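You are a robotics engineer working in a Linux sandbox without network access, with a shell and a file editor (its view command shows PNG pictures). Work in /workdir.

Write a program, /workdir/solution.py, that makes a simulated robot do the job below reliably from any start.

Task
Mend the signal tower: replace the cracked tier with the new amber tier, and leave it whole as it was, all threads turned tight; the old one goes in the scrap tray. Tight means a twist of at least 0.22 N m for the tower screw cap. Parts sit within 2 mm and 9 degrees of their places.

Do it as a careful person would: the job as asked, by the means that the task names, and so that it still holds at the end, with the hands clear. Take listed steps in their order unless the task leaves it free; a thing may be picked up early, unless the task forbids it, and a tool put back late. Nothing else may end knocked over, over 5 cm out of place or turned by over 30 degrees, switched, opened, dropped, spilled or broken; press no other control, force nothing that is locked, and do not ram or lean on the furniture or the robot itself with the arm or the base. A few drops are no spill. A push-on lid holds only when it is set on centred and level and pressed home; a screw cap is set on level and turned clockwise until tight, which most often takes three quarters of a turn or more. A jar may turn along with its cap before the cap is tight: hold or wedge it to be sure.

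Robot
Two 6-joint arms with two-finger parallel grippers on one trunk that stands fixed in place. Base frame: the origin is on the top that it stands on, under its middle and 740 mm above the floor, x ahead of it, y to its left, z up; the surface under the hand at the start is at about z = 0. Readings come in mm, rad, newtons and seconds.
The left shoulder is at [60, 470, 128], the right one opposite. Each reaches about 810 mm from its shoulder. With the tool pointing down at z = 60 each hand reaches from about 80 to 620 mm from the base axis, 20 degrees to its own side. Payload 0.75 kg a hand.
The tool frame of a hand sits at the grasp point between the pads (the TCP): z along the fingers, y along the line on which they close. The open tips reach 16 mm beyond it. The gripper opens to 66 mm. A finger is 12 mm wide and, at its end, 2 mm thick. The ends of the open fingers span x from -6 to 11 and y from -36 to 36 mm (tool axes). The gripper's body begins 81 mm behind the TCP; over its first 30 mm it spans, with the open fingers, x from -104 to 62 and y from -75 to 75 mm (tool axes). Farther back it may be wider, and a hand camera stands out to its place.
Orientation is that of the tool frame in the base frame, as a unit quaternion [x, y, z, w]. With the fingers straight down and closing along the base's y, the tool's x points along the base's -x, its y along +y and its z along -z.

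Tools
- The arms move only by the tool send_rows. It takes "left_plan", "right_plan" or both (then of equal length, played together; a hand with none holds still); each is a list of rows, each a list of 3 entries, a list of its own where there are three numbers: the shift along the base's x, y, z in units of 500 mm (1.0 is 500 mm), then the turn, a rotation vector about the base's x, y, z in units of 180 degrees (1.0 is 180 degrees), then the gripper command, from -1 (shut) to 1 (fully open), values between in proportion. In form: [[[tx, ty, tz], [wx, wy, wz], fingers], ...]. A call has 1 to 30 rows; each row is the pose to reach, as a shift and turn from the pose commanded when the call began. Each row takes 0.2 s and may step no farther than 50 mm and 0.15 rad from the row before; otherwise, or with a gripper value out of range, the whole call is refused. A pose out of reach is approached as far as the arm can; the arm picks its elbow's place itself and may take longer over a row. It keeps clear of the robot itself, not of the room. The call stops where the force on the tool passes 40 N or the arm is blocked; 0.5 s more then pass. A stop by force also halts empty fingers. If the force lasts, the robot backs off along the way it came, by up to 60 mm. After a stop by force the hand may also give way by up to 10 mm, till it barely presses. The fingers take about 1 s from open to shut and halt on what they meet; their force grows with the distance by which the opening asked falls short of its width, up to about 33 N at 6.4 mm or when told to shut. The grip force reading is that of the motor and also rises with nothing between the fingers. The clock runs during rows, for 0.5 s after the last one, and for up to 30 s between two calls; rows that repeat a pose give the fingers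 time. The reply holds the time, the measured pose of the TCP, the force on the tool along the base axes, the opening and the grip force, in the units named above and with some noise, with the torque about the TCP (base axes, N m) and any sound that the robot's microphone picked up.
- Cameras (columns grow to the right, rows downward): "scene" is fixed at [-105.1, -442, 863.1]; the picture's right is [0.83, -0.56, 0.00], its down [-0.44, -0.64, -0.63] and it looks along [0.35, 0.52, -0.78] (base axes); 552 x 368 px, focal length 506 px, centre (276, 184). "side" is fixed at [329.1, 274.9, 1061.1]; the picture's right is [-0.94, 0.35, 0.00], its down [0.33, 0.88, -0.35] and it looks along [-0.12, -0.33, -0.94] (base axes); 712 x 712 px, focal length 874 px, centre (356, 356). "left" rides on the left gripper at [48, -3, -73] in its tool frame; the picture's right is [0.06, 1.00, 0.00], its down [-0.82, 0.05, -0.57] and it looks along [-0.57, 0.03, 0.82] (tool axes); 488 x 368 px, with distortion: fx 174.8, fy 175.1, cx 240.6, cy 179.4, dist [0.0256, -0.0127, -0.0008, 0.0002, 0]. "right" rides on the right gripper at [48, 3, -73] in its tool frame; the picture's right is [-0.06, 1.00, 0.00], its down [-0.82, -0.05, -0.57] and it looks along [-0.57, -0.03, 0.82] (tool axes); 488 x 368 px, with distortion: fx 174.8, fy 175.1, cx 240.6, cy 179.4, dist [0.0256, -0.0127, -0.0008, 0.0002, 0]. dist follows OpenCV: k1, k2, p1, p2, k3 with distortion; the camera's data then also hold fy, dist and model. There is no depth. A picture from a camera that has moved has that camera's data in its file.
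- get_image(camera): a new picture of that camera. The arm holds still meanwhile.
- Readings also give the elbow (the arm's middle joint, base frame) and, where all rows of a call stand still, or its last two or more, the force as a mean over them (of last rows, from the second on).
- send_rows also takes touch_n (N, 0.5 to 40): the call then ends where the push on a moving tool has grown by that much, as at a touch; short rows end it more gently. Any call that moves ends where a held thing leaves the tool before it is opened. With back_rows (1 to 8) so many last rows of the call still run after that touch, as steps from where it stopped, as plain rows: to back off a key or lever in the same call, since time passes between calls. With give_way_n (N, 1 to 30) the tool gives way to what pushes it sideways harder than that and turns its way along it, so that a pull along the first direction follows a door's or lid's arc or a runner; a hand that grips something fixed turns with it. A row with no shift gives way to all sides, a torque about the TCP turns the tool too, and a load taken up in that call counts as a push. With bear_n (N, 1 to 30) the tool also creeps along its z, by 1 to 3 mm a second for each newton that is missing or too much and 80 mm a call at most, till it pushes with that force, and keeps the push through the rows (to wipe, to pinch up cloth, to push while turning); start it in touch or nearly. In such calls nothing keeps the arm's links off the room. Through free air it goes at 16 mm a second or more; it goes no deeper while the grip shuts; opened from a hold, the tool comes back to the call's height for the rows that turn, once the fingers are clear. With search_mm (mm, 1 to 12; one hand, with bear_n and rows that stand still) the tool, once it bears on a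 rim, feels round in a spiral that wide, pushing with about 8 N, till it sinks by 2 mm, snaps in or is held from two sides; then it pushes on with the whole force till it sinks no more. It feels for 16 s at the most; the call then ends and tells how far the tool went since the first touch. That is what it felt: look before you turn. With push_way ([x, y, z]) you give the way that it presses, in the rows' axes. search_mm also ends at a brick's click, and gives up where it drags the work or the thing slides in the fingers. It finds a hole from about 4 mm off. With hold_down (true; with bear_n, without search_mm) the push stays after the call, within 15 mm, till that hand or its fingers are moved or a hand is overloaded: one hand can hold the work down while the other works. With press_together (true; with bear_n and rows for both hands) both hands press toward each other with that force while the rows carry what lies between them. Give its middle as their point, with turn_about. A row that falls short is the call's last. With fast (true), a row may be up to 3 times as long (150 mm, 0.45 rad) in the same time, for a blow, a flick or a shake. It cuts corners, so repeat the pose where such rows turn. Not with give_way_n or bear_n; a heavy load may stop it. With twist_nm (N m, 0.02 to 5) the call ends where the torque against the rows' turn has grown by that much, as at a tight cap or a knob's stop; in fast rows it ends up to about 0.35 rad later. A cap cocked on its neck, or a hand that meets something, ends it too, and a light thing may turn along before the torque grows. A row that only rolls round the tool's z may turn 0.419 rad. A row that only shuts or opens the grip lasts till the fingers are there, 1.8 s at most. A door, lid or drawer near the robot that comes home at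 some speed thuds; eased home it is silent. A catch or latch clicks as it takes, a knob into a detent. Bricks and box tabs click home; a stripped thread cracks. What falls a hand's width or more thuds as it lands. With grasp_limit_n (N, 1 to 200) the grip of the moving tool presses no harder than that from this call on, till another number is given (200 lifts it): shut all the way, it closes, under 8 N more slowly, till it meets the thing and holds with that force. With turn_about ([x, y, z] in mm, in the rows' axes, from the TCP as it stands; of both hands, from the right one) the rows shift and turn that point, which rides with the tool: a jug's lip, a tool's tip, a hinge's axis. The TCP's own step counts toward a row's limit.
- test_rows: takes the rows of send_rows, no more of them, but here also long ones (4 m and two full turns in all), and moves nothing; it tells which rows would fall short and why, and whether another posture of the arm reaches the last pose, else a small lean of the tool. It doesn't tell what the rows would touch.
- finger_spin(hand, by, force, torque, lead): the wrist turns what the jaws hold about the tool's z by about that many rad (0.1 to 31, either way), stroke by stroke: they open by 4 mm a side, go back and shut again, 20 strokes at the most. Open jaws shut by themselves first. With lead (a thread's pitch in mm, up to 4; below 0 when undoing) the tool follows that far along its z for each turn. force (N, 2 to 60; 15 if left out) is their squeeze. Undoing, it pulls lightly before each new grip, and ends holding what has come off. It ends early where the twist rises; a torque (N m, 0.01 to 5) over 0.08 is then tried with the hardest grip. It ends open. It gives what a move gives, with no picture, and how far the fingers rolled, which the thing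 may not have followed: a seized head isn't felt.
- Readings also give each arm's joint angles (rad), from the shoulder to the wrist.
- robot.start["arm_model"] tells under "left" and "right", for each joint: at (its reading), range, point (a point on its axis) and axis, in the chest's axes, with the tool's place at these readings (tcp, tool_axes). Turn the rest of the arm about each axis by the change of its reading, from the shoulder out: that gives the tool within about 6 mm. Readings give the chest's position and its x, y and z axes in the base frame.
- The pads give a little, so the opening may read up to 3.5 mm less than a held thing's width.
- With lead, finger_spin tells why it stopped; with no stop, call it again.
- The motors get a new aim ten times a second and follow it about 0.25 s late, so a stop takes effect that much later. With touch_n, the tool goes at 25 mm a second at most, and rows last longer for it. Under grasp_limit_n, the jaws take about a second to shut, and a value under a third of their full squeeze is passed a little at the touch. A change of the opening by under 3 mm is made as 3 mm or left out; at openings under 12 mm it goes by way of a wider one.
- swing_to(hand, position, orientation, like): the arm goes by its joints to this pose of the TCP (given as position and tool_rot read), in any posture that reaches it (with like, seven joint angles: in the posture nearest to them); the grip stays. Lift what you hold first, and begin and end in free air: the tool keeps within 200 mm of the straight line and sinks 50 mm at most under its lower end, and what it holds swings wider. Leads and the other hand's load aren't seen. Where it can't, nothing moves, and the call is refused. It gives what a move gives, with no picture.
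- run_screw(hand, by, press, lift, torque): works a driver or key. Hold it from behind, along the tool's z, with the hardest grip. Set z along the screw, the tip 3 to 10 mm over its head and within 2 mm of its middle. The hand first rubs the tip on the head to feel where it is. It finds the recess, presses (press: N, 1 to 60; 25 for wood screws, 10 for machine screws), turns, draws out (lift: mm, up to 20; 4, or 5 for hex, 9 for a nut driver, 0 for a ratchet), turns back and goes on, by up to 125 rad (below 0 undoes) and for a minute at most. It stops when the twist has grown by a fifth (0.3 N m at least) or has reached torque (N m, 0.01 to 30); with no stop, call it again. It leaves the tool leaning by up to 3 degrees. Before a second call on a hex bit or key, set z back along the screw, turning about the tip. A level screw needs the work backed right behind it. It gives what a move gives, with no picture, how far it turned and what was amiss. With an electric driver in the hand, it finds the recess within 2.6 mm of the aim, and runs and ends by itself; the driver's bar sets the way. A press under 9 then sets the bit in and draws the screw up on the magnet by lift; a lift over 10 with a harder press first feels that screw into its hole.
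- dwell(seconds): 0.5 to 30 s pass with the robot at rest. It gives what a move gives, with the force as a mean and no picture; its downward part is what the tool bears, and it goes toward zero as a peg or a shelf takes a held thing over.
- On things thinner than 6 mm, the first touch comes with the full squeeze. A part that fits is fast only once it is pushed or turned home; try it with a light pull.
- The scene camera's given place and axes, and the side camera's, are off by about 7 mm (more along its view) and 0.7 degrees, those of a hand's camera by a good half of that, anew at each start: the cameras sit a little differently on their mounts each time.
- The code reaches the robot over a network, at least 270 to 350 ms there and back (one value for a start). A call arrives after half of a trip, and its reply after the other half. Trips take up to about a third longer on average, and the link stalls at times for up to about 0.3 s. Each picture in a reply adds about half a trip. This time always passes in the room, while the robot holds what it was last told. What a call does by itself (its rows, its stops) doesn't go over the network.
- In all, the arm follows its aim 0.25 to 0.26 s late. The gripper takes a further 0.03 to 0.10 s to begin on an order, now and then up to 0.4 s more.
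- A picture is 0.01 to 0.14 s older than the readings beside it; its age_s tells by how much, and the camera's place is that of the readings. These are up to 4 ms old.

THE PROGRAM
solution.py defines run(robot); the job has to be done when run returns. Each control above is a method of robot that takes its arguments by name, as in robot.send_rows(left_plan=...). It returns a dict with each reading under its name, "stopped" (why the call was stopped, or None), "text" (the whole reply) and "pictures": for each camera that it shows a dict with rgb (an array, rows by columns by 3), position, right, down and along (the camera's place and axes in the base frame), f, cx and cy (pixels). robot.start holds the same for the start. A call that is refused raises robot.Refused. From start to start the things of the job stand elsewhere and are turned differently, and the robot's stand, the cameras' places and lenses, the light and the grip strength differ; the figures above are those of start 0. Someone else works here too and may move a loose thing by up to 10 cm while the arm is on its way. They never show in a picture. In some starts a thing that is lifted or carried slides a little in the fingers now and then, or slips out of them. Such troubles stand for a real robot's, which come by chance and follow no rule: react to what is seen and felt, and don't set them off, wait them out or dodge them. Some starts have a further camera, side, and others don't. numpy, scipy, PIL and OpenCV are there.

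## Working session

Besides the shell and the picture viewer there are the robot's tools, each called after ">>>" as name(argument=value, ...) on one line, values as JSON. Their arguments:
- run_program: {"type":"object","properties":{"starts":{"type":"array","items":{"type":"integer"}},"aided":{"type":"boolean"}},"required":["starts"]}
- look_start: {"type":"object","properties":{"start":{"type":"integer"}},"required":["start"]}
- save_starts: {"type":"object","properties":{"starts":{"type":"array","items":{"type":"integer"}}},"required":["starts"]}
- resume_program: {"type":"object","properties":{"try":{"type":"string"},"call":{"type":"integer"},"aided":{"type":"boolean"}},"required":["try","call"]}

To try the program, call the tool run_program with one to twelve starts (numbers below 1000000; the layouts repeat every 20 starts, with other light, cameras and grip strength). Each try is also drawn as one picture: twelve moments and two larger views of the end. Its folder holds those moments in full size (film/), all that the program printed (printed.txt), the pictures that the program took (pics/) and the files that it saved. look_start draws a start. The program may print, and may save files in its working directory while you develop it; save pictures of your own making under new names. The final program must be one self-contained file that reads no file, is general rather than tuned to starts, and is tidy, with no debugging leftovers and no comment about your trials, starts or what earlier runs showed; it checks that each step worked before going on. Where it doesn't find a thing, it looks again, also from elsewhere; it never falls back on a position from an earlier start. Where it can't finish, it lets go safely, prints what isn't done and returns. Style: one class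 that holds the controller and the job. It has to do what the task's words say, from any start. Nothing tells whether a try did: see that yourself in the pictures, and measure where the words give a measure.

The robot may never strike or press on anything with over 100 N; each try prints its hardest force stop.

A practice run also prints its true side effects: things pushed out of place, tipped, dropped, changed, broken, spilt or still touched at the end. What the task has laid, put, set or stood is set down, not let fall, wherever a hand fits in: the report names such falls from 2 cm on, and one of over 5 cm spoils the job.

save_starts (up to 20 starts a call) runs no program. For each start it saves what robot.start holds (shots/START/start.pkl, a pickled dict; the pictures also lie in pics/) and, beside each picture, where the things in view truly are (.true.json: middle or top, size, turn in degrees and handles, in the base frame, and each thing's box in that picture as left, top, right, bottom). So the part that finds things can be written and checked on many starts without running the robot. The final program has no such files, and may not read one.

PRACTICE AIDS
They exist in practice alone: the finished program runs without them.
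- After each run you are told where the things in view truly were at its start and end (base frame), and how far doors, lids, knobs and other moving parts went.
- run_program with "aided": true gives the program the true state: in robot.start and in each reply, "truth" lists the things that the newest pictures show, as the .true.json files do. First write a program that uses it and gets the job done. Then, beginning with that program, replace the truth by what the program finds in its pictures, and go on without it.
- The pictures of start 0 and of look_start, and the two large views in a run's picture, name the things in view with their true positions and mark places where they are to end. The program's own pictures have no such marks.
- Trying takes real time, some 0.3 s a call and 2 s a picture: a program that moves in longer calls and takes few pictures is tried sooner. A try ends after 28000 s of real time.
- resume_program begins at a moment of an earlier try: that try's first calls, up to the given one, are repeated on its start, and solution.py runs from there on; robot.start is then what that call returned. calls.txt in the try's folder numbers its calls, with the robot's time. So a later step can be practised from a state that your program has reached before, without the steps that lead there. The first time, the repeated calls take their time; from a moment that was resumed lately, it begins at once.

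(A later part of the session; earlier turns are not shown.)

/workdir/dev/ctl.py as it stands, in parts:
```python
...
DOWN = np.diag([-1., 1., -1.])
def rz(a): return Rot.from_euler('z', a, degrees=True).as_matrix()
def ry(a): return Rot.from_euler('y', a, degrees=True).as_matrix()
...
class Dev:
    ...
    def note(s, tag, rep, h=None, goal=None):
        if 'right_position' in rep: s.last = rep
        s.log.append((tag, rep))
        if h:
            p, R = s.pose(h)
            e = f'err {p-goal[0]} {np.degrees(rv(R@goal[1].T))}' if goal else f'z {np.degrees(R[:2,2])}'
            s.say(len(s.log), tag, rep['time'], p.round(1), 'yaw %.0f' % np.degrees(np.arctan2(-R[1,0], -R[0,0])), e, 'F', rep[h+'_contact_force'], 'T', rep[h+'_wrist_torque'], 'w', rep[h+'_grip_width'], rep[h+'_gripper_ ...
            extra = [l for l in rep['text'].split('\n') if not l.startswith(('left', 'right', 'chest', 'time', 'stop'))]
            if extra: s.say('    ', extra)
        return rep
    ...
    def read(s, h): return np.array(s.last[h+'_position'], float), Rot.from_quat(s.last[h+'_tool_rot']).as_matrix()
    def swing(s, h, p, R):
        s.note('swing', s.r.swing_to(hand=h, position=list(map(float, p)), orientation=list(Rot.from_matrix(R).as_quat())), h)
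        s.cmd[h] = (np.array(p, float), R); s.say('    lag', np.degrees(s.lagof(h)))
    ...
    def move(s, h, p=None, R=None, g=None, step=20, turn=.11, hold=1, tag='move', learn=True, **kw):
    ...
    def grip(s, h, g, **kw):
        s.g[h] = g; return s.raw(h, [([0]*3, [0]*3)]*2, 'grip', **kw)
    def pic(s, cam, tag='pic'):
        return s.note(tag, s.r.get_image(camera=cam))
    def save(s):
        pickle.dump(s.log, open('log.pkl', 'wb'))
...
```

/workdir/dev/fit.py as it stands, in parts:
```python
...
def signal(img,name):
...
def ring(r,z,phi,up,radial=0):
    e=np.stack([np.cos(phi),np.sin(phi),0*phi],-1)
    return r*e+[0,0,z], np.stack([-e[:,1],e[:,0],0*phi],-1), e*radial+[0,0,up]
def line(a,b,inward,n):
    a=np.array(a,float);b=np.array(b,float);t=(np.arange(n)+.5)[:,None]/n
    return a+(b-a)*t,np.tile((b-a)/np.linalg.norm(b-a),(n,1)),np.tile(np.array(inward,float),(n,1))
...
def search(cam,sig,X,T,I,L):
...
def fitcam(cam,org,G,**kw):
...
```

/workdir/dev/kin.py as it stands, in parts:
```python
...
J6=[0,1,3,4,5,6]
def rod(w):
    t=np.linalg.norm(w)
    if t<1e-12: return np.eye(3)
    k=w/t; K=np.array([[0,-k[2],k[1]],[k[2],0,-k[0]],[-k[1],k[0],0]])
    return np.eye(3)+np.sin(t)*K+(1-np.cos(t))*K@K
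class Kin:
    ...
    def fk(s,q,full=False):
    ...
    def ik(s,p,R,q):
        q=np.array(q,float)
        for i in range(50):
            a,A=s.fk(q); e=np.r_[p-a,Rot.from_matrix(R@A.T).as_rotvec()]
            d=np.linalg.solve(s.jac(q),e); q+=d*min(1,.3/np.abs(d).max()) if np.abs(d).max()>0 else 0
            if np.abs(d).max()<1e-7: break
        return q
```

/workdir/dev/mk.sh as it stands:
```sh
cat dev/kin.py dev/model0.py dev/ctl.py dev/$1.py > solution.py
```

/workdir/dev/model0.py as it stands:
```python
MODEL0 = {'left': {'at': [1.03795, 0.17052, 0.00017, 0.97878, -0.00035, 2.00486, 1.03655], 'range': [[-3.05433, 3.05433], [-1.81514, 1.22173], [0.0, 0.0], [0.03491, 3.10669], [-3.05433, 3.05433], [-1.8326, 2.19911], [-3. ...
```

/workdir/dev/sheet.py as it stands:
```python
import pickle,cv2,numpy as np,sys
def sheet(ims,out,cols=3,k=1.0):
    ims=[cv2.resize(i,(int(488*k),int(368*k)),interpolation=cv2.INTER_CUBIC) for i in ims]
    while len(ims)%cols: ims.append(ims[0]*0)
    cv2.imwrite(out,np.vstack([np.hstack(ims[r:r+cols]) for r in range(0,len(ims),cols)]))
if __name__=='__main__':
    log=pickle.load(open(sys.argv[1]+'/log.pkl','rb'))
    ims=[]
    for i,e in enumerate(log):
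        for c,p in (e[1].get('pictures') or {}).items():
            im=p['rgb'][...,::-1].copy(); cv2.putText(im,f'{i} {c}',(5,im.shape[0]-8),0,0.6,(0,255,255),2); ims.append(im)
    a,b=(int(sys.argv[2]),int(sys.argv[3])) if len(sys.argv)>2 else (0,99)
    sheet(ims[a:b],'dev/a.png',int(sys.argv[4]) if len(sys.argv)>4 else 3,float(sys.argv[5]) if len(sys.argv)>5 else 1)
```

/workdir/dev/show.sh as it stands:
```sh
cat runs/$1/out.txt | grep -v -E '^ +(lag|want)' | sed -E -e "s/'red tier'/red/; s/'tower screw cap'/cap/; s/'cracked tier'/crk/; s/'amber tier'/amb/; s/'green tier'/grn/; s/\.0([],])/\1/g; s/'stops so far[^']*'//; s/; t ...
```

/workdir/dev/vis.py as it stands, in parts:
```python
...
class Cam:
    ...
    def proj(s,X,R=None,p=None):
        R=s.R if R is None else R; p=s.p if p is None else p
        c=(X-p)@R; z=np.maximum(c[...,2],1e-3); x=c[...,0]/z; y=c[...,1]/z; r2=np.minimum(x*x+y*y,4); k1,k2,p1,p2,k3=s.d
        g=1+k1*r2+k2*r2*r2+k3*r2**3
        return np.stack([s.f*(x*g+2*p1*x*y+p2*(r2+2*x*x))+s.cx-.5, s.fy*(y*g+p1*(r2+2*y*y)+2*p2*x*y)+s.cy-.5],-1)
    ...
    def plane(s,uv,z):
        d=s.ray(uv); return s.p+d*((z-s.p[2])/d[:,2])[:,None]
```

```bash
cd /workdir; cat dev/e1.py | head -60; cat dev/an8.py; python3 - <<'E'
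import pickle,cv2,numpy as np
ims=[]
for st in (0,8,15):
    log=pickle.load(open(f'runs/003_start{st}/log.pkl','rb'))
    for h in ('left','right'):
        P=[e[1]['pictures'][h]['rgb'] for e in log if h in (e[1].get('pictures') or {})]
        m=np.median(P[:8],0)[110:230,130:350,::-1]
        ims.append(cv2.resize((255*(m/255)**.6).astype(np.uint8),None,fx=3,fy=3,interpolation=cv2.INTER_CUBIC))
cv2.imwrite('dev/a.png',np.vstack([np.hstack(ims[i:i+2]) for i in (0,2,4)]))
E
```

```text
def run(robot):
    d = Dev(robot)
    print([m for m in dir(robot) if not m.startswith('_')])
    print(robot.start.keys(), robot.start.get('truth'))
    try:
        rep = d.move('left', [280, 350, 330])
        print(rep['text']); print(rep.keys())
        rep = d.move('right', [220, -50, 300], DOWN)
        rep = d.pic('right'); print(rep.keys(), rep['text']); print(rep.get('truth'))
        for z in (260, 220):
            d.move('right', [220, -50, z], DOWN); d.pic('right')
        d.move('right', [220, -50, 220], rz(60)@DOWN); d.pic('right')
        d.move('right', [220, -50, 220], rz(120)@DOWN); d.pic('right')
        d.move('right', [220, -50, 220], rz(0)@DOWN); d.pic('right')
        d.move('right', [220, -50, 220], rz(-60)@DOWN); d.pic('right')
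        d.move('right', [220, -50, 260], rz(0)@DOWN); d.pic('right')
        d.move('right', [270, -50, 260], rz(0)@DOWN); d.pic('right')
        d.move('right', [220, -150, 260], rz(90)@DOWN); d.pic('right')
        d.move('right', [220, -150, 160], rz(90)@DOWN); d.pic('right')
        d.move('right', [220, -130, 120], rz(90)@ry(-30)@DOWN); d.pic('right')
        d.move('right', [330, -275, 150], rz(60)@DOWN); d.pic('right')
        d.move('right', [330, -275, 80], rz(60)@DOWN); d.pic('right')
        d.pic('side')
    finally:
        d.save()
exec(open('dev/an4.py').read().split("    print('=='")[0].replace("for s,h in sorted({c.key[:2] for c in cams}):","OUT={}\nfor s,h in sorted({c.key[:2] for c in cams}):")+'''
    sel=[i for i,c in enumerate(cs) if c.key[3]!='rand' or np.hypot(*(c.p-c.org)[:2])<170]
    names=['off','cam']; sig=np.array([1.5]*6+[.4]*3+[4,4,8])
    A=np.vstack([D[i][2]@np.hstack([D[i][0][n] for n in names]) for i in sel])/3; b=np.concatenate([D[i][2]@D[i][1] for i in sel])/3
    x=np.linalg.solve(A.T@A+np.diag(1/sig**2),A.T@b); OUT[s,h]=x.round(2).tolist(); print(len(sel),np.sqrt(np.mean((A@x-b)**2))*3)
print(OUT)
''')
numpy/_core/fromnumeric.py:3860: RuntimeWarning: Mean of empty slice.
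  return _methods._mean(a, axis=axis, dtype=dtype,
numpy/_core/_methods.py:144: RuntimeWarning: invalid value encountered in scalar divide
  ret = ret.dtype.type(ret / rcount)
Traceback (most recent call last):
  File "<stdin>", line 7, in <module>
IndexError: invalid index to scalar variable.
```

View /workdir/dev/a.png

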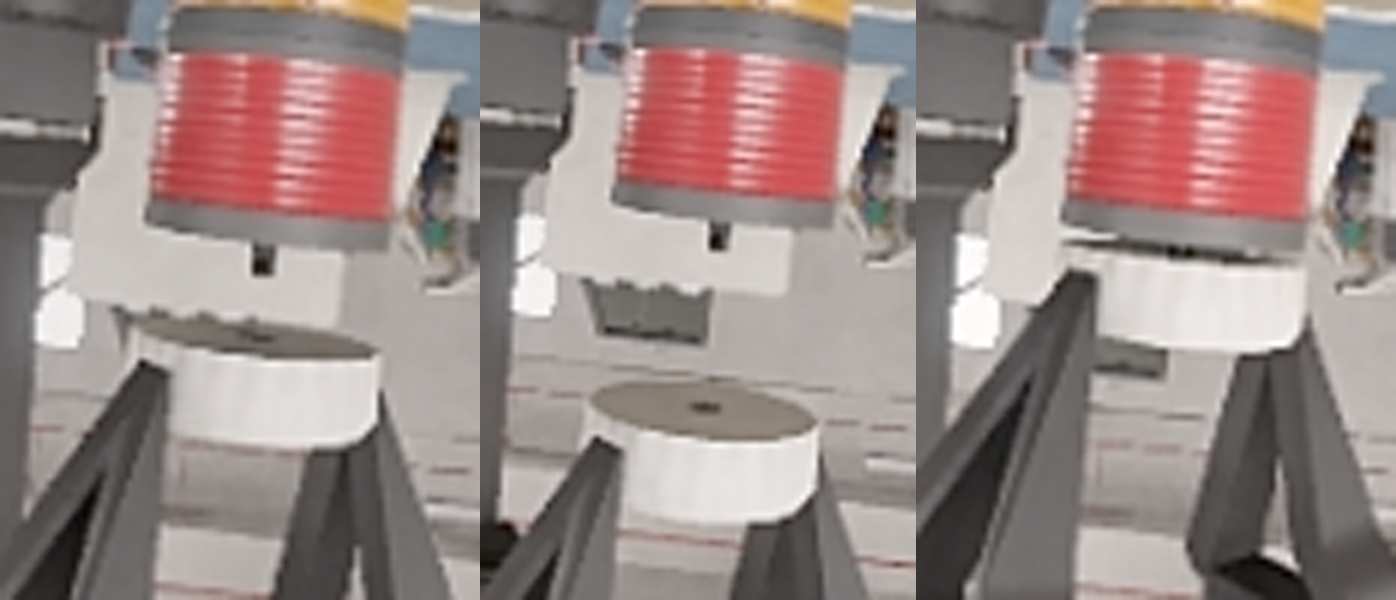

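```bash
cd /workdir; cat dev/e2.py dev/an3.py; cat dev/an4.py; ls runs/003_start0 runs/003_start0/pics | head -20; python3 - <<'E'
import pickle
log=pickle.load(open('/workdir/runs/003_start0/log.pkl','rb'))
print([(e[0],list((e[1].get('pictures') or {}))) for e in log[:10]], len(log))
E
```

```text
def run(robot):
    d = Dev(robot)
    T = [t for t in robot.start['truth'] if t['name']=='red tier'][0]['centre']
    T = np.array([T[0], T[1], 0.])
    rng = np.random.default_rng(1)
    try:
        for h, sg in (('right', -1), ('left', 1)):
            o = 'left' if h == 'right' else 'right'
            d.move(o, [250, -sg*400, 330], DOWN)
            sh = np.array([60, sg*470, 0]); v = T-sh; az = np.degrees(np.arctan2(v[1], v[0]))
            if np.hypot(v[0], v[1]) > 535: continue
            u = v/np.linalg.norm(v)
            for a in (0, -45, -90, -45, 0, 45, 90, 45, 0):
                R = rz(az+a)@DOWN
                d.move(h, T+[0, 0, 230]+R[:, 0]*15, R, tag='roll'); d.pic(h)
            for i in range(22):
                a = rng.uniform(-60, 60); back = rng.uniform(30, 230)
                z = rng.uniform(240, 300) if back < 130 else rng.uniform(110, 280)
                look = rz(a*.7)@u
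                p = T-look*back+[0, 0, z]
                if p[0] < 110: p[0] = 110
                if p[0] > 330: p[0] = 330
                w = T-p; yaw = np.degrees(np.arctan2(w[1], w[0]))+rng.uniform(-20, 20)
                tilt = max(0, np.degrees(np.arctan2(np.hypot(w[0], w[1])+48, z+73-186))-42)
                R = rz(yaw)@ry(-tilt)@rx(rng.uniform(-8, 8))@DOWN
                c = d.cmd[h][0]
                if c[2] < 240: d.move(h, [c[0], c[1], 240], hold=0)
                if z < 240: d.move(h, [p[0], p[1], 240], R, hold=0)
                d.move(h, p, R, tag='rand'); d.pic(h)
            c = d.cmd[h][0]
            d.move(h, [c[0], c[1], 260], hold=0)
            R = rz(az)@DOWN; p = T+[0, 0, 230]+R[:, 0]*20
            for e in ([1,0,0], [-1,0,0], [0,1,0], [0,-1,0], [0,0,1]):
                d.move(h, p+np.array(e)*20, R, tag='off'); d.move(h, p, R, tag='back'); d.pic(h)
            for k in range(6): d.move(h, p+[k+1, 0, 0], R, tag='step')
            for k in range(6): d.move(h, p+[6, k+1, 0], R, tag='step')
            d.note('dwell', robot.dwell(seconds=2), h)
            d.note('dwell', robot.dwell(seconds=5), h)
            d.move(h, p+[0, 0, 40], R)
    finally:
        d.save()
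import pickle,sys; sys.path.insert(0,'dev')
from fit import *
np.set_printoptions(precision=2, suppress=True, linewidth=200)
cams=[]
for s,T in ((0,(220,-50)),(8,(170,0)),(15,(270,0))):
    log=pickle.load(open(f'runs/003_start{s}/log.pkl','rb')); org=np.array([*T,0.])
    for i,(tag,r,cmd) in enumerate(log):
        for h,p in (r.get('pictures') or {}).items():
            c=Cam(p); c.e=fitcam(c,org,G); c.org=org; c.key=(s,h,i,log[i-1][0]); c.rep=log[i-1][1]; c.prev=[e[1] for e in log[:i-1] if 'time' in e[1]][-1]; cams.append(c)
print(np.array([c.e for c in cams]))
keys=[k for k in G if k not in('zc1','rsb','zc0')]
for it in range(4):
    H=np.zeros((len(keys),)*2); b=np.zeros(len(keys)); st=[]; rs=[]
    for c in cams:
        m,v=measure(c,c.org,G,2.5)
        r0=resid(c,c.org,G,m,v,c.R,c.p); w=1/np.sqrt(1+(r0/.4)**2); rs.append(r0[r0!=0])
        A=np.array([(resid(c,c.org,{**G,k:G[k]+.01},m,v,c.R,c.p)-r0)/.01 for k in keys]).T*w[:,None]
        B=np.array([(resid(c,c.org,G,m,v,rod(x[:3])@c.R,c.p+x[3:])-r0)/1e-4 for x in np.eye(6)*1e-4]).T*w[:,None]
        Bi=np.linalg.pinv(B); Ap=A-B@(Bi@A); H+=Ap.T@Ap; b+=Ap.T@(r0*w); st.append((Bi,A,r0*w))
    k=keys.index('zb1'); H[k,k]+=1e5; b[k]+=1e5*(G['zb1']-48)
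    d=-np.linalg.solve(H+np.eye(len(keys))*1e-2,b)
    for k,x in zip(keys,d): G[k]+=x
    for c,(Bi,A,r) in zip(cams,st):
        x=-Bi@(r+A@d); c.R=rod(x[:3])@c.R; c.p=c.p+x[3:]
    print({k:round(float(v),2) for k,v in G.items()},np.median(np.abs(np.concatenate(rs))))
for c in cams:
    c.R,c.p=c.R0.copy(),c.p0.copy(); c.e=fitcam(c,c.org,G); c.sig={}; c.img=None
pickle.dump((cams,G),open('dev/cal.pkl','wb'))
for c in cams:
    if c.key[0]==8 and c.key[3]!='rand': print(c.key,'%.2f'%c.e,'dp',c.p-c.p0,'drot',np.degrees(Rot.from_matrix(c.R@c.R0.T).as_rotvec()))
import pickle,sys; sys.path.insert(0,'dev')
from fit import *; from kin import *
np.set_printoptions(precision=2, suppress=True, linewidth=200)
cams,G=pickle.load(open('dev/cal.pkl','rb'))
def torque(K,q,com):
    p,R,P,A=K.fk(q,True); g=np.array([0,0,-9.81])
    pts=[(P[1]+P[2])/2,(P[2]+P[4])/2,p+R@com]; ms=[.8,.9,.9]; first=[1,2,5]
    tau=np.zeros(6)
    for x,m,f in zip(pts,ms,first):
        for j in range(f+1): tau[j]+=A[j]@np.cross((x-P[j])/1000,m*g)
    return tau
for s,h in sorted({c.key[:2] for c in cams}):
    cs=[c for c in cams if c.key[:2]==(s,h)]
    K=Kin(pickle.load(open(f'shots/{s}/start.pkl','rb')),h)
    D=[]
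    for c in cs:
        p=np.array(c.rep[h+'_position']); R=Rot.from_quat(c.rep[h+'_tool_rot']).as_matrix()
        q=K.ik(p,R,np.array(c.rep[h+'_joint angles'])[J6]); _,_,P,A=K.fk(q,True)
        Jc=np.vstack([A.T,np.cross(A,c.p0-P).T])
        y=np.r_[Rot.from_matrix(c.R@c.R0.T).as_rotvec(),c.p-c.p0]
        W=np.linalg.cholesky(np.linalg.inv(c.cov+np.diag([3e-4]*3+[.1]*3)**2)).T
        tau=torque(K,q,np.array([-10,0,-110]))
        M=np.zeros((6,6)); M[:3,:3]=c.R0; M[3:,3:]=c.R0
        B=np.zeros((6,6)); B[:3,:3]=np.eye(3); B[3:,3:]=np.eye(3); B[3:,:3]=np.cross(np.eye(3),c.p0-K.pt[0]).T
        F=dict(off=Jc*np.pi/180,cam=M*([np.pi/180]*3+[1]*3),sag=(Jc*tau*np.pi/180)[:,1:5],gain=Jc*(q-np.array([1.1,.2,1.2,0,1.6,0]))*np.pi/180,base=B*([np.pi/180]*3+[1]*3),play=(Jc*np.tanh(tau/.03)*np.pi/180)[:,3:5],
               lag=Jc*np.sign(q-np.array(c.prev[h+'_joint angles'])[J6])*np.pi/180)
        D.append((F,y,W,tau))
    print('==',s,h,len(cs),'tau',np.mean([d[3] for d in D],0),np.std([d[3] for d in D],0))
    for names in (['off','cam'],['off','cam','sag'],['off','cam','sag','play'],['off','cam','sag','play','gain'],['off','cam','sag','play','base'],['off','cam','sag','play','lag']):
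        A=np.vstack([W@np.hstack([F[n] for n in names]) for F,y,W,_ in D]); b=np.concatenate([W@y for F,y,W,_ in D])
        x=np.linalg.solve(A.T@A+np.eye(A.shape[1])/9,A.T@b)
        res=np.array([y-np.hstack([F[n] for n in names])@x for F,y,W,_ in D])
        k=0; o=''
        for n in names: m=D[0][0][n].shape[1]; o+=f' {n}{x[k:k+m]}'; k+=m
        print('chi %.2f'%np.sqrt(np.mean((A@x-b)**2)),np.degrees(res[:,:3].std(0)),res[:,3:].std(0),o if len(names)<5 else o[o.index(names[-1]):])
runs/003_start0:
calls.txt
film
film.png
log.pkl
pics
printed.txt
solution.py

runs/003_start0/pics:
000_left.json
000_left.png
000_right.json
000_right.png
000_scene.json
000_scene.png
000_side.json
000_side.png
004_right.json
004_right.png
[('move', []), ('roll', []), ('pic', ['right']), ('roll', []), ('pic', ['right']), ('roll', []), ('pic', ['right']), ('roll', []), ('pic', ['right']), ('roll', [])] 113
```

```bash
cd /workdir; python3 - <<'E'
import pickle,cv2,numpy as np
ims=[]
for st,h in ((0,'right'),(8,'left'),(8,'right'),(15,'left'),(15,'right')):
    log=pickle.load(open(f'runs/003_start{st}/log.pkl','rb'))
    P=[e[1]['pictures'][h]['rgb'] for e in log if h in (e[1].get('pictures') or {})]
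    m=np.median(P[:8],0)[110:230,130:350,::-1]
    ims.append(cv2.resize((255*(m/255)**.6).astype(np.uint8),None,fx=3,fy=3,interpolation=cv2.INTER_CUBIC))
ims.append(ims[0]*0)
cv2.imwrite('dev/a.png',np.vstack([np.hstack(ims[i:i+2]) for i in (0,2,4)]))
E
```

```text
(no output)
```

View /workdir/dev/a.png

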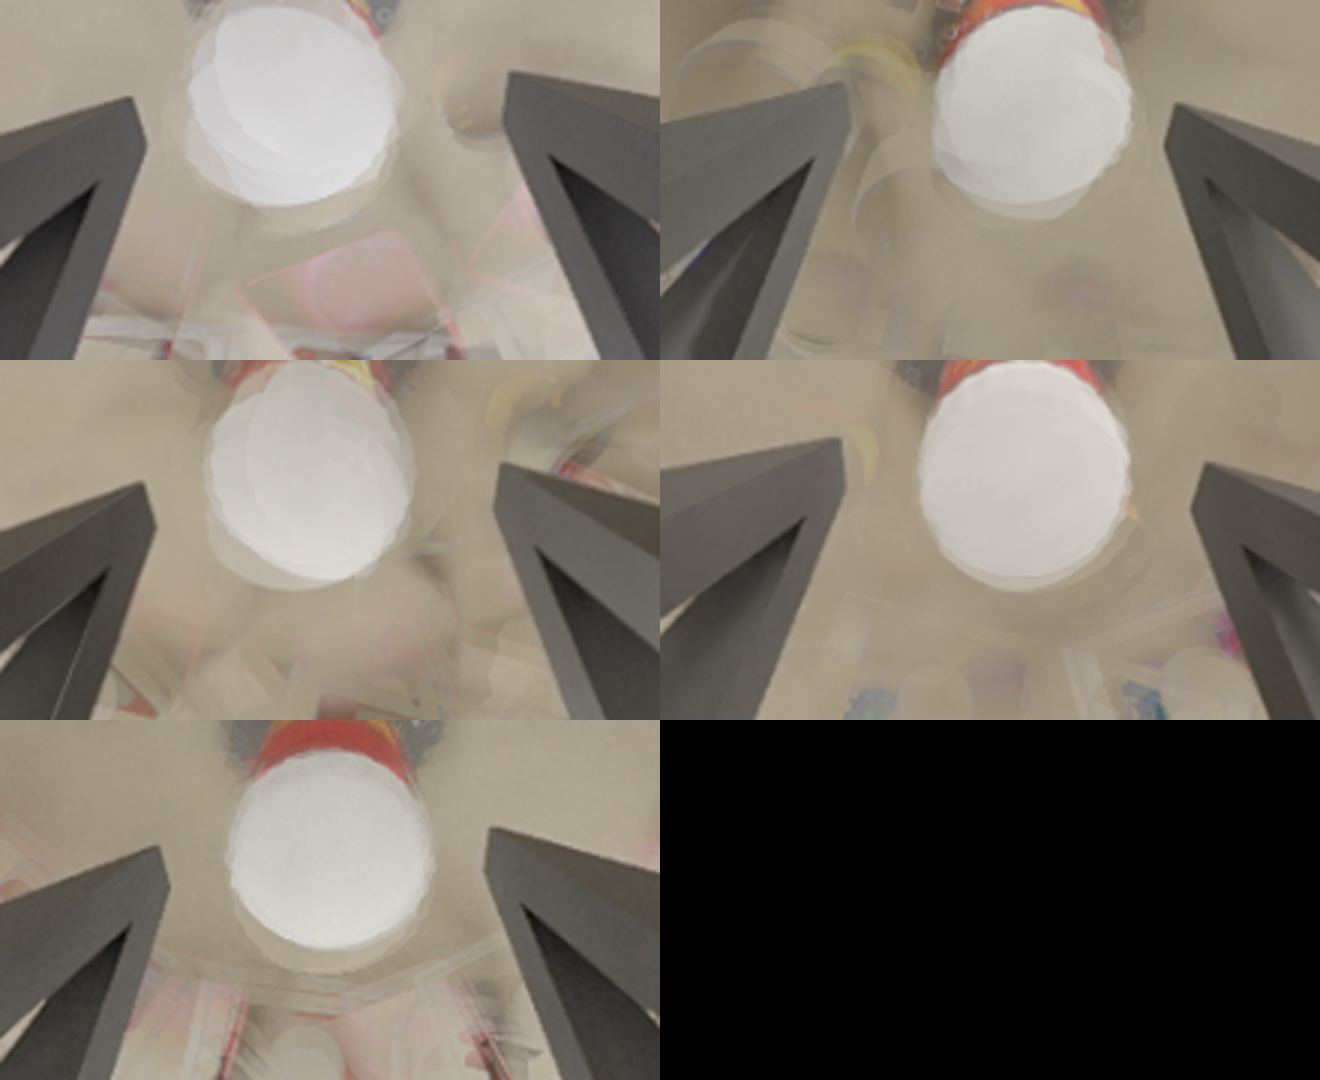

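```bash
cd /workdir; cat > dev/e9.py <<'E'
def run(robot):
    d = Dev(robot, {}, robot.start['arm_model'])
    try:
        for h, s in (('left', 1), ('right', -1)):
            d.swing(h, [250, s*400, 330], rz(-s*60)@DOWN)
            d.move(h, [230, s*420, 160], rz(-s*20)@ry(20)@DOWN)
            for g in (1, .64, .2, -.3, -1):
                d.grip(h, g); d.grip(h, g); d.pic(h)
            d.grip(h, 1)
    finally:
        d.save()
E
bash dev/mk.sh e9
```

```text
(no output)
```

>>> run_program(starts=[0,15], aided=true)

```text
start 0: the program ran to its end; ended at 47 s after 36 calls; force stops 0; side effects: none; picture: runs/013_start0/film.png
truly, at the start (base frame, mm): green tier middle [220.0, -50.0, 65.0], turned -90.0 degrees; amber tier middle [101.0, -24.0, 23.0], turned 144.0 degrees; red tier middle [220.0, -50.0, 145.0], turned -90.0 degrees; tower screw cap middle [220.0, -50.0, 177.0], turned -90.0 degrees; cracked tier middle [220.0, -50.0, 105.0], turned -90.0 degrees; scrap top [270.0, 190.0, 4.0], turned -87.0 degrees; scrap tray middle [270.0, 190.0, 20.0], turned -87.0 degrees; purple tier middle [330.0, -275.0, 23.0], turned -20.0 degrees; signal tower leaflet middle [551.0, 72.0, 133.0], turned -74.0 degrees; blue tier middle [260.0, -350.0, 23.0], turned -120.0 degrees
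truly, at the end (base frame, mm): green tier middle [220.0, -50.0, 65.0], turned -90.0 degrees; amber tier middle [101.0, -24.0, 23.0], turned 144.0 degrees; red tier middle [220.0, -50.0, 145.0], turned -90.0 degrees; tower screw cap middle [220.0, -50.0, 177.0], turned -90.0 degrees; cracked tier middle [220.0, -50.0, 105.0], turned -90.0 degrees; scrap top [270.0, 190.0, 4.0], turned -87.0 degrees; blue tier middle [260.0, -350.0, 23.0], turned -120.0 degrees; purple tier middle [330.0, -275.0, 23.0], turned -20.0 degrees; scrap tray middle [270.0, 190.0, 20.0], turned -87.0 degrees

start 15: the program ran to its end; ended at 48 s after 36 calls; force stops 0; side effects: none; picture: runs/013_start15/film.png
truly, at the start (base frame, mm): green tier middle [270.0, 0.0, 65.0], turned -90.0 degrees; amber tier middle [289.0, -116.0, 23.0], turned 32.0 degrees; red tier middle [270.0, 0.0, 145.0], turned -90.0 degrees; tower screw cap middle [270.0, 0.0, 177.0], turned -90.0 degrees; cracked tier middle [270.0, 0.0, 105.0], turned -90.0 degrees; scrap top [320.0, 240.0, 4.0], turned -87.0 degrees; blue tier middle [310.0, -300.0, 23.0], turned -120.0 degrees; scrap tray middle [320.0, 240.0, 20.0], turned -87.0 degrees; signal tower leaflet middle [534.0, 196.0, 133.0], turned -79.0 degrees; purple tier middle [380.0, -225.0, 23.0], turned -20.0 degrees
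truly, at the end (base frame, mm): green tier middle [270.0, 0.0, 65.0], turned -90.0 degrees; amber tier middle [289.0, -116.0, 23.0], turned 32.0 degrees; red tier middle [270.0, 0.0, 145.0], turned -90.0 degrees; tower screw cap middle [270.0, 0.0, 177.0], turned -90.0 degrees; cracked tier middle [270.0, 0.0, 105.0], turned -90.0 degrees; scrap top [320.0, 240.0, 4.0], turned -87.0 degrees; blue tier middle [310.0, -300.0, 23.0], turned -120.0 degrees; scrap tray middle [320.0, 240.0, 20.0], turned -87.0 degrees; purple tier middle [380.0, -225.0, 23.0], turned -20.0 degrees; signal tower leaflet middle [534.0, 196.0, 133.0], turned -79.0 degrees
```

```bash
cd /workdir; python3 dev/sheet.py runs/013_start0 0 10 5 .7; bash dev/show.sh 013_start0 | cut -c1-200 | head -14
```

```text
1 swing 2.2 [253.1 398.5 326.6] yaw -60 z [-1.15 0.53] F [5, -3.9, 5.4] T [0.15, 0.15, 0.07] w 65.9 0.1 
2 move 5.1 [230.2 420. 159.4] yaw -20 err [ 0.2 0. -0.6] [ 0.17 -0.15 -0.15] F [0.4, -1.3, 3.8] T [0.08, 0.16, 0.02] w 65.9 0.0 
3 grip 6.3 [230.2 420. 159.3] yaw -20 z [-18.26 6.9 ] F [-0.5, -0.8, 4.3] T [0.15, 0.18, -0.03] w 65.9 0.1 
4 grip 7.6 [230.2 420. 159.3] yaw -20 z [-18.26 6.9 ] F [-0.6, -0.7, 3.8] T [0.08, 0.14, -0.05] w 65.9 0.0 
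6 grip 9.6 [230.2 420. 159.3] yaw -20 z [-18.27 6.89] F [-0.3, -0.4, 1.8] T [0.08, 0.05, -0.05] w 54.0 0.1 
7 grip 10.8 [230.2 420. 159.3] yaw -20 z [-18.27 6.89] F [-0.6, -0.2, 3.2] T [0.05, 0.01, -0.04] w 54.0 0.0 
9 grip 12.8 [230.2 419.9 159.3] yaw -20 z [-18.28 6.87] F [0.2, -0.6, 2.8] T [0.07, 0.06, 0] w 40.0 0.1 
10 grip 14.1 [230.2 419.9 159.3] yaw -20 z [-18.28 6.87] F [-0.2, -0.3, 2.5] T [0.03, -0.02, -0.04] w 40.0 0.0 
12 grip 16.0 [230.2 419.9 159.3] yaw -20 z [-18.29 6.85] F [0.4, -0.3, 1.9] T [0.05, 0.05, -0.03] w 22.9 0.1 
13 grip 17.3 [230.1 419.9 159.3] yaw -20 z [-18.29 6.85] F [-0.7, -1.1, 2.8] T [0.1, 0.03, -0.06] w 22.9 0.0 
15 grip 19.3 [230.1 419.9 159.3] yaw -20 z [-18.29 6.85] F [-0.1, 0.3, 2.7] T [0.02, 0.05, 0] w 0.0 26.0 
16 grip 20.5 [230.1 419.9 159.3] yaw -20 z [-18.29 6.85] F [-0.7, -0.3, 2.5] T [0.03, 0.04, 0.02] w 0.0 25.3 
18 grip 23.1 [230.1 419.9 159.3] yaw -20 z [-18.29 6.85] F [0.2, 0, 3] T [0.04, 0.05, -0.03] w 65.5 0.0 
19 swing 25.4 [ 253.3 -398. 327.2] yaw 60 z [-1.15 -0.53] F [5.5, 2.8, 6] T [-0.05, 0.13, -0.06] w 65.9 0.0 
```

View /workdir/dev/a.png

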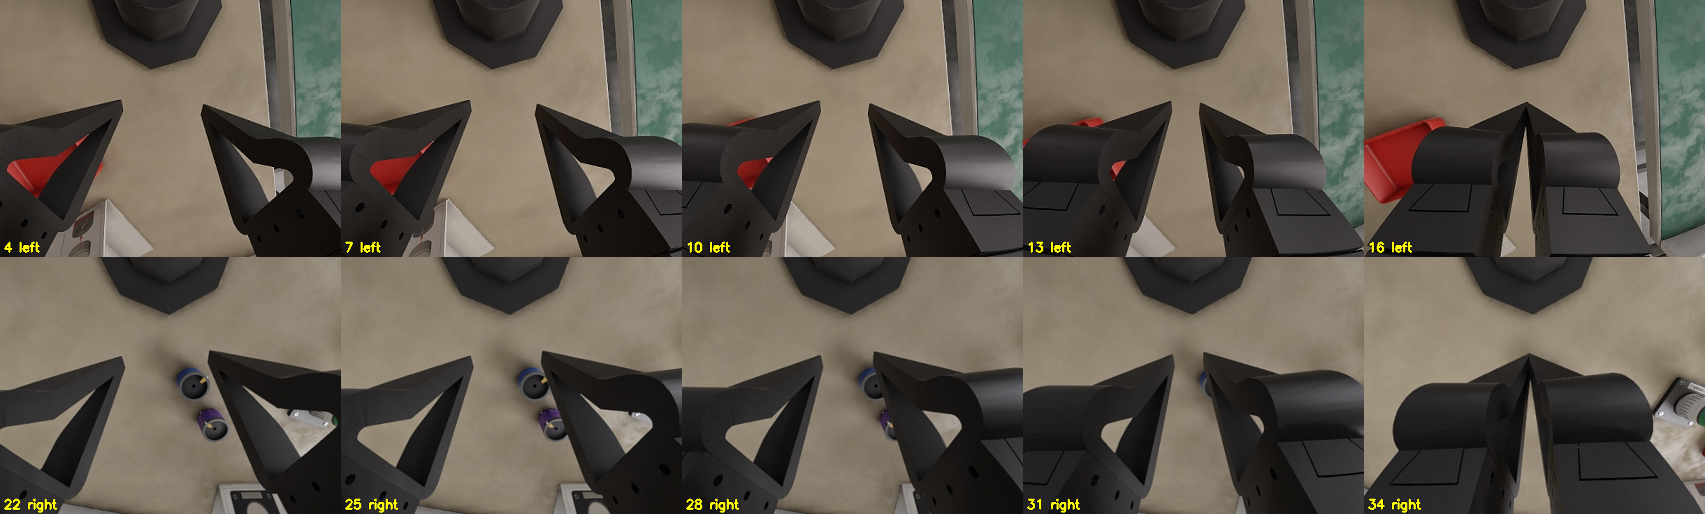

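```bash
cd /workdir; cat > dev/an10.py <<'E'
import pickle,sys; sys.path.insert(0,'dev')
from fit import *; from kin import *
np.set_printoptions(precision=2, suppress=True, linewidth=200)
def toolcam(p,rep,h):
    c=Cam(p); t=np.array(rep[h+'_position']); R=Rot.from_quat(rep[h+'_tool_rot']).as_matrix()
    c.p=R.T@(c.p-t); c.R=R.T@c.R; c.p0=c.p.copy(); c.R0=c.R.copy(); c.w=rep[h+'_grip_width']; return c
groups={}
for st in (0,15):
    log=pickle.load(open(f'runs/013_start{st}/log.pkl','rb'))
    for i,e in enumerate(log):
        for h,p in (e[1].get('pictures') or {}).items():
            c=toolcam(p,log[i-1][1],h)
            if c.w>10: groups.setdefault((st,h),[]).append(c)
def edges(g,w,s):
    m=np.array([1,s,1]); o=np.array([0,w/2,0])
    A=(np.array([g[0],g[1],16])+o)*m; B=(np.array([-g[0],g[2],g[3]])+o)*m; U=(np.array([g[4],g[5],-4])+o)*m; V=(np.array([g[6],g[7],-14])+o)*m
    mid=(A+B+U+V)/4
    L=[line(a+(b-a)*t0,a+(b-a)*t1,(mid-(a+b)/2)/10,n) for a,b,t0,t1,n in ((A,B,.2,.8,6),(A,U,.1,1,10),(B,V,.1,1,10))]
    return [np.vstack(x) for x in zip(*L)]
def both(g,w): return [np.vstack(x) for x in zip(edges(g,w,1),edges(g,w,-1))]
if __name__=='__main__':
    c=groups[0,'right'][0]
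    for uv,z in (((174,142.3),16),((178.7,157.7),16),((130,154.3),-4),((155,230),-14),((300,134),16),((298,150),16),((350,142.3),-4),((334,230),-14)):
        print(c.plane([uv],z)[0])
    for k,cs in groups.items(): print(k,cs[0].p0,[c.w for c in cs])
E
python3 dev/an10.py
```

```text
[ 10.59 -34.59  16.  ]
[  1.2  -34.54  16.  ]
[ 14.37 -46.67  -4.  ]
[-24.14 -44.92 -14.  ]
[11.15 32.82 16.  ]
[ 1.93 33.   16.  ]
[14.23 47.46 -4.  ]
[-29.7   47.33 -14.  ]
(0, 'left') [ 47.87  -2.84 -72.01] [65.9, 54.0, 40.0, 22.9]
(0, 'right') [ 47.06   3.45 -72.98] [65.9, 54.0, 40.0, 22.9]
(15, 'left') [ 47.41  -2.61 -71.9 ] [65.9, 54.0, 40.0, 22.9]
(15, 'right') [ 45.83   3.29 -71.16] [65.9, 54.0, 40.0, 22.9]
```

```bash
cd /workdir; cat > dev/an11.py <<'E'
exec(open('dev/an10.py').read().split("if __name__")[0])
g=np.array([4.6,.7,.7,16,10,14,-30,12.])
def tipcoarse(c,g):
    X,T,I=both(g,c.w); im=cv2.GaussianBlur(signal(c.img,'black'),(0,0),1.5); gy,gx=np.gradient(im)
    u=c.proj(X); t=c.proj(X+T*.2)-u; t/=np.linalg.norm(t,axis=1)[:,None]; n=np.c_[-t[:,1],t[:,0]]; n*=np.sign(((c.proj(X+I*.2)-u)*n).sum(1))[:,None]
    D=np.mgrid[-14:15:1,-14:15:1,-24:25:1.5].reshape(3,-1).T@c.R.T
    U=np.round(c.proj(X[None]-D[:,None])).astype(int)
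    sc=np.clip(gx[U[...,1],U[...,0]]*n[:,0]+gy[U[...,1],U[...,0]]*n[:,1],-3,8).sum(1)
    return c.p+D[sc.argmax()]
P={k:tipcoarse(cs[0],g) for k,cs in groups.items()}; W={k:np.zeros(3) for k in groups}
for L in (6,4,3,2,2):
    M={}
    for k,cs in groups.items():
        for c in cs: c.p=P[k]; c.R=rod(W[k])@c.R0; M[id(c)]=search(c,'black',*both(g,c.w),L)
    def f(x):
        out=[]
        for i,(k,cs) in enumerate(groups.items()):
            y=x[8+6*i:14+6*i]; out.append(y[3:]/.007*.2)
            for c in cs:
                m,n,w=M[id(c)]; out.append(((c.proj(both(x[:8],c.w)[0],rod(y[3:])@c.R0,y[:3])-m)*n).sum(1)*w)
        return np.concatenate(out+[[(x[3]-16)*10,(x[7]-12)*.05]])
    r=least_squares(f,np.concatenate([g]+[np.r_[P[k],W[k]] for k in groups]),loss='cauchy',f_scale=L/5,x_scale='jac')
    g=r.x[:8]
    for i,k in enumerate(groups): P[k]=r.x[8+6*i:11+6*i]; W[k]=r.x[11+6*i:14+6*i]
    print(g,np.median(abs(r.fun)))
for k,cs in groups.items(): print(k,(P[k]-cs[0].p0)@cs[0].R0,P[k]-cs[0].p0,np.degrees(W[k]@cs[0].R0))
# all start pictures
out=[]
for st in range(20):
    s=pickle.load(open(f'shots/{st}/start.pkl','rb'))
    for h in ('left','right'):
        c=toolcam(s['pictures'][h],s,h); c.p=tipcoarse(c,g); E=both(g,c.w)
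        for L in (3,2):
            m,n,w=search(c,'black',*E,L); r=least_squares(lambda x:((c.proj(E[0],c.R,x)-m)*n).sum(1)*w,c.p,loss='cauchy',f_scale=.4); c.p=r.x
        out.append(np.r_[(c.p-c.p0)@c.R0,c.p-c.p0,np.median(abs(r.fun)),w.mean()])
        if st in (0,8,15): print(st,h,out[-1])
out=np.array(out); print(out.mean(0),out.std(0),abs(out).max(0),out[:,-1].min())
E
python3 dev/an11.py
```

```text
[  5.21  -0.03  -0.16  15.99   9.06   7.13 -12.35   0.69] 0.10471880238916156
[  5.1    0.08  -0.1   15.99   8.55  10.13 -15.91   2.77] 0.08619813866616008
[  5.12   0.05  -0.11  15.99   8.35  11.13 -16.6    3.13] 0.08459698884533876
[  5.12   0.04  -0.11  16.     8.34  11.16 -16.69   3.14] 0.0818791271483518
[  5.13   0.03  -0.11  16.     8.34  11.16 -16.68   3.14] 0.08387647013869709
(0, 'left') [ 3.85  3.87 -1.94] [-1.81  3.96 -3.82] [0.19 0.24 0.11]
(0, 'right') [1.55 5.3  4.99] [-7.29  1.11  1.01] [ 0.1  -0.12  0.5 ]
(15, 'left') [-6.44  7.18  2.08] [-7.44 -6.01 -2.43] [ 0.82  0.37 -0.57]
(15, 'right') [ 2.7   1.13 -9.94] [ 4.61  2.96 -8.8 ] [-0.56 -0.82  0.1 ]
0 left [ 4.34  3.36 -1.88 -1.4   4.43 -3.48  0.07  0.99]
0 right [ 1.13  5.07  4.64 -6.87  0.72  0.86  0.2   0.95]
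8 left [ -3.77   7.76  -8.92  -1.45  -3.7  -11.75   0.08   0.77]
8 right [ 1.73  1.55 -0.26 -1.22  1.66 -1.11  0.21  0.89]
15 left [-5.61  6.51  1.93 -6.76 -5.22 -2.15  0.23  0.9 ]
15 right [ 1.04  1.93 -9.74  3.94  1.28 -9.08  0.06  0.94]
[ 0.04  2.85  1.57 -3.23  0.1  -0.35  0.13  0.91] [2.56 2.3  5.12 3.47 2.54 4.42 0.07 0.1 ] [ 7.97  7.76 14.29 10.84  8.18 11.75  0.28  1.  ] 0.4923810660839081
```

```bash
cd /workdir; cat > dev/an12.py <<'E'
exec(open('dev/an10.py').read().split("if __name__")[0])
from model0 import MODEL0
log=pickle.load(open('runs/010_start0/log.pkl','rb'))
rep=log[42][1]; p=log[44][1]['pictures']['right']
c=toolcam(p,rep,'right'); c.p=c.p0+[-7.29+4.2,1.11,1.0]
print(rep['right_position'],rep['right_grip_width'],c.p)
phi=np.linspace(0,2*np.pi,60,endpoint=False)
def model(x):
    X,T,I=ring(26.5,0,phi,0,-1); return X+x[:3],T,I
for z0 in (10,4):
    x=np.array([1.,0,z0])
    for L in (8,5,3,2):
        m,n,w=search(c,'blue',*model(x),L); w=w*(np.cos(phi)<.6)
        r=least_squares(lambda x:((c.proj(model(x)[0])-m)*n).sum(1)*w,x,loss='cauchy',f_scale=.5); x=r.x
    print(x,np.median(abs(r.fun)))
im=cv2.resize(c.rgb[...,::-1],None,fx=3,fy=3,interpolation=cv2.INTER_CUBIC)
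for v in np.vstack([c.proj(model(x)[0]),c.proj(both(np.array([5.13,.03,-.11,16,8.34,11.16,-16.68,3.14]),52.5)[0]+[4.2,0,0])]): cv2.circle(im,tuple(((v+.5)*3-.5).astype(int)),2,(0,255,255),-1)
cv2.imwrite('dev/a.png',im[0:750,350:1100])
cams,G=pickle.load(open('dev/cal.pkl','rb'))
K=Kin({'arm_model':MODEL0},'right'); off=np.radians([0.13, -0.82, -0.46, 1.87, -1.2, -2.68])
for k in cams:
    if k.key[:2]==(0,'right') and k.key[3]!='rand':
        q=K.ik(np.array(k.rep['right_position']),Rot.from_quat(k.rep['right_tool_rot']).as_matrix(),np.array(k.rep['right_joint angles'])[J6]); t,R=K.fk(q+off)
        print(k.rep['right_position'],t,'cam true',k.p,'model',t+R@c.p,R.T@(k.p-t))
E
python3 dev/an12.py
```

```text
[225.2, -55.9, 230.1] 52.5 [ 43.85   4.6  -71.53]
[-0.71 -0.08  9.02] 0.019761607344773495
[-0.68 -0.08  9.  ] 0.021607163859884752
[214.5, -64.1, 222.3] [209.01 -57.54 231.11] cam true [ 194.47 -100.56  300.83] model [193.59 -99.89 302.02] [ 44.24   3.5  -70.39]
[206.0, -58.9, 223.7] [200.33 -52.5  232.56] cam true [160.83 -72.08 303.75] model [161.4  -71.32 304.6 ] [ 44.69   4.15 -70.69]
[204.3, -48.6, 232.3] [198.45 -42.5  241.28] cam true [157.22 -28.44 313.25] model [158.69 -28.47 313.96] [ 45.25   4.16 -70.81]
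[206.3, -54.9, 219.3] [200.62 -48.44 228.18] cam true [160.76 -67.61 299.62] model [161.43 -66.82 300.19] [ 44.81   4.17 -70.97]
[213.9, -62.5, 219.9] [208.41 -55.9  228.74] cam true [194.56 -99.31 298.57] model [193.41 -98.37 299.67] [ 44.4    3.17 -70.51]
[224.0, -66.4, 228.3] [218.61 -59.85 237.16] cam true [ 237.6  -103.78  305.43] model [ 237.13 -103.55  306.5 ] [ 44.32   4.26 -70.49]
[231.5, -59.3, 231.8] [226.11 -52.85 240.69] cam true [269.18 -73.29 308.93] model [268.61 -72.79 310.37] [ 44.6    4.92 -70.12]
[227.5, -63.4, 219.0] [222.21 -56.67 227.78] cam true [242.13 -98.99 296.84] model [241.76 -98.65 297.89] [ 44.36   4.39 -70.5 ]
[215.9, -63.8, 219.4] [210.45 -57.16 228.21] cam true [ 196.49 -100.11  298.2 ] model [195.89 -99.36 299.39] [ 44.4    3.74 -70.38]
[213.7, -68.4, 224.2] [208.22 -61.85 232.98] cam true [ 194.1  -105.58  302.48] model [ 193.34 -104.72  303.69] [ 44.46   3.56 -70.38]
[211.1, -70.9, 224.5] [205.61 -64.35 233.27] cam true [ 191.39 -108.65  303.24] model [ 190.54 -107.57  303.74] [ 44.64   3.44 -71.1 ]
[212.6, -67.5, 219.8] [207.13 -60.87 228.55] cam true [ 193.08 -104.    298.48] model [ 192.34 -103.23  299.59] [ 44.38   3.6  -70.47]
[213.1, -72.8, 232.1] [207.59 -66.37 240.95] cam true [ 192.77 -111.78  309.64] model [ 192.21 -110.77  310.61] [ 44.68   3.71 -70.64]
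[213.1, -71.0, 232.7] [207.57 -64.6  241.56] cam true [ 193.05 -109.72  310.17] model [ 192.01 -108.84  311.28] [ 44.41   3.29 -70.5 ]
```

View /workdir/dev/a.png

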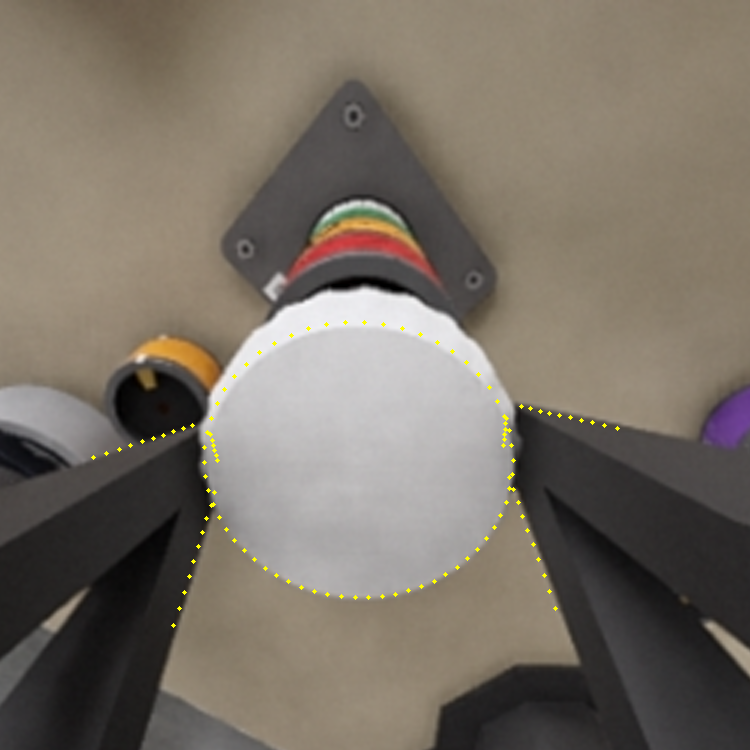

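```bash
cd /workdir; cat >> dev/an12.py <<'E'
print('side')
K=Kin({'arm_model':MODEL0},'right')
q=K.ik(np.array(rep['right_position']),Rot.from_quat(rep['right_tool_rot']).as_matrix(),np.array(rep['right_joint angles'])[J6]); t,R=K.fk(q+off)
s=Cam(log[43][1]['pictures']['left']); print(fitcam(s,np.array([220,-50,0.]),G,cap=False),s.p,s.p0)
E=both(np.array([5.13,.03,-.11,16,8.34,11.16,-16.68,3.14]),52.5)[0]+[4.2,0,0]
X=np.vstack([E,model(x)[0],model(x)[0]+[0,0,18]])@R.T+t
X=np.vstack([X,ring(26.5,168,phi,0)[0]+[220,-50,0],[[220,-50,177]]])
k=8; im=cv2.resize(s.rgb[...,::-1],None,fx=k,fy=k,interpolation=cv2.INTER_CUBIC)
for v in s.proj(X): cv2.circle(im,tuple(((v+.5)*k-.5).astype(int)),2,(0,0,255),-1)
cv2.imwrite('dev/a.png',im[190*k:300*k,180*k:290*k])
E
python3 dev/an12.py | tail -2
```

```text
side
0.2225077556090238 [219.68 185.04 151.1 ] [214.2 176.5 154.7]
```

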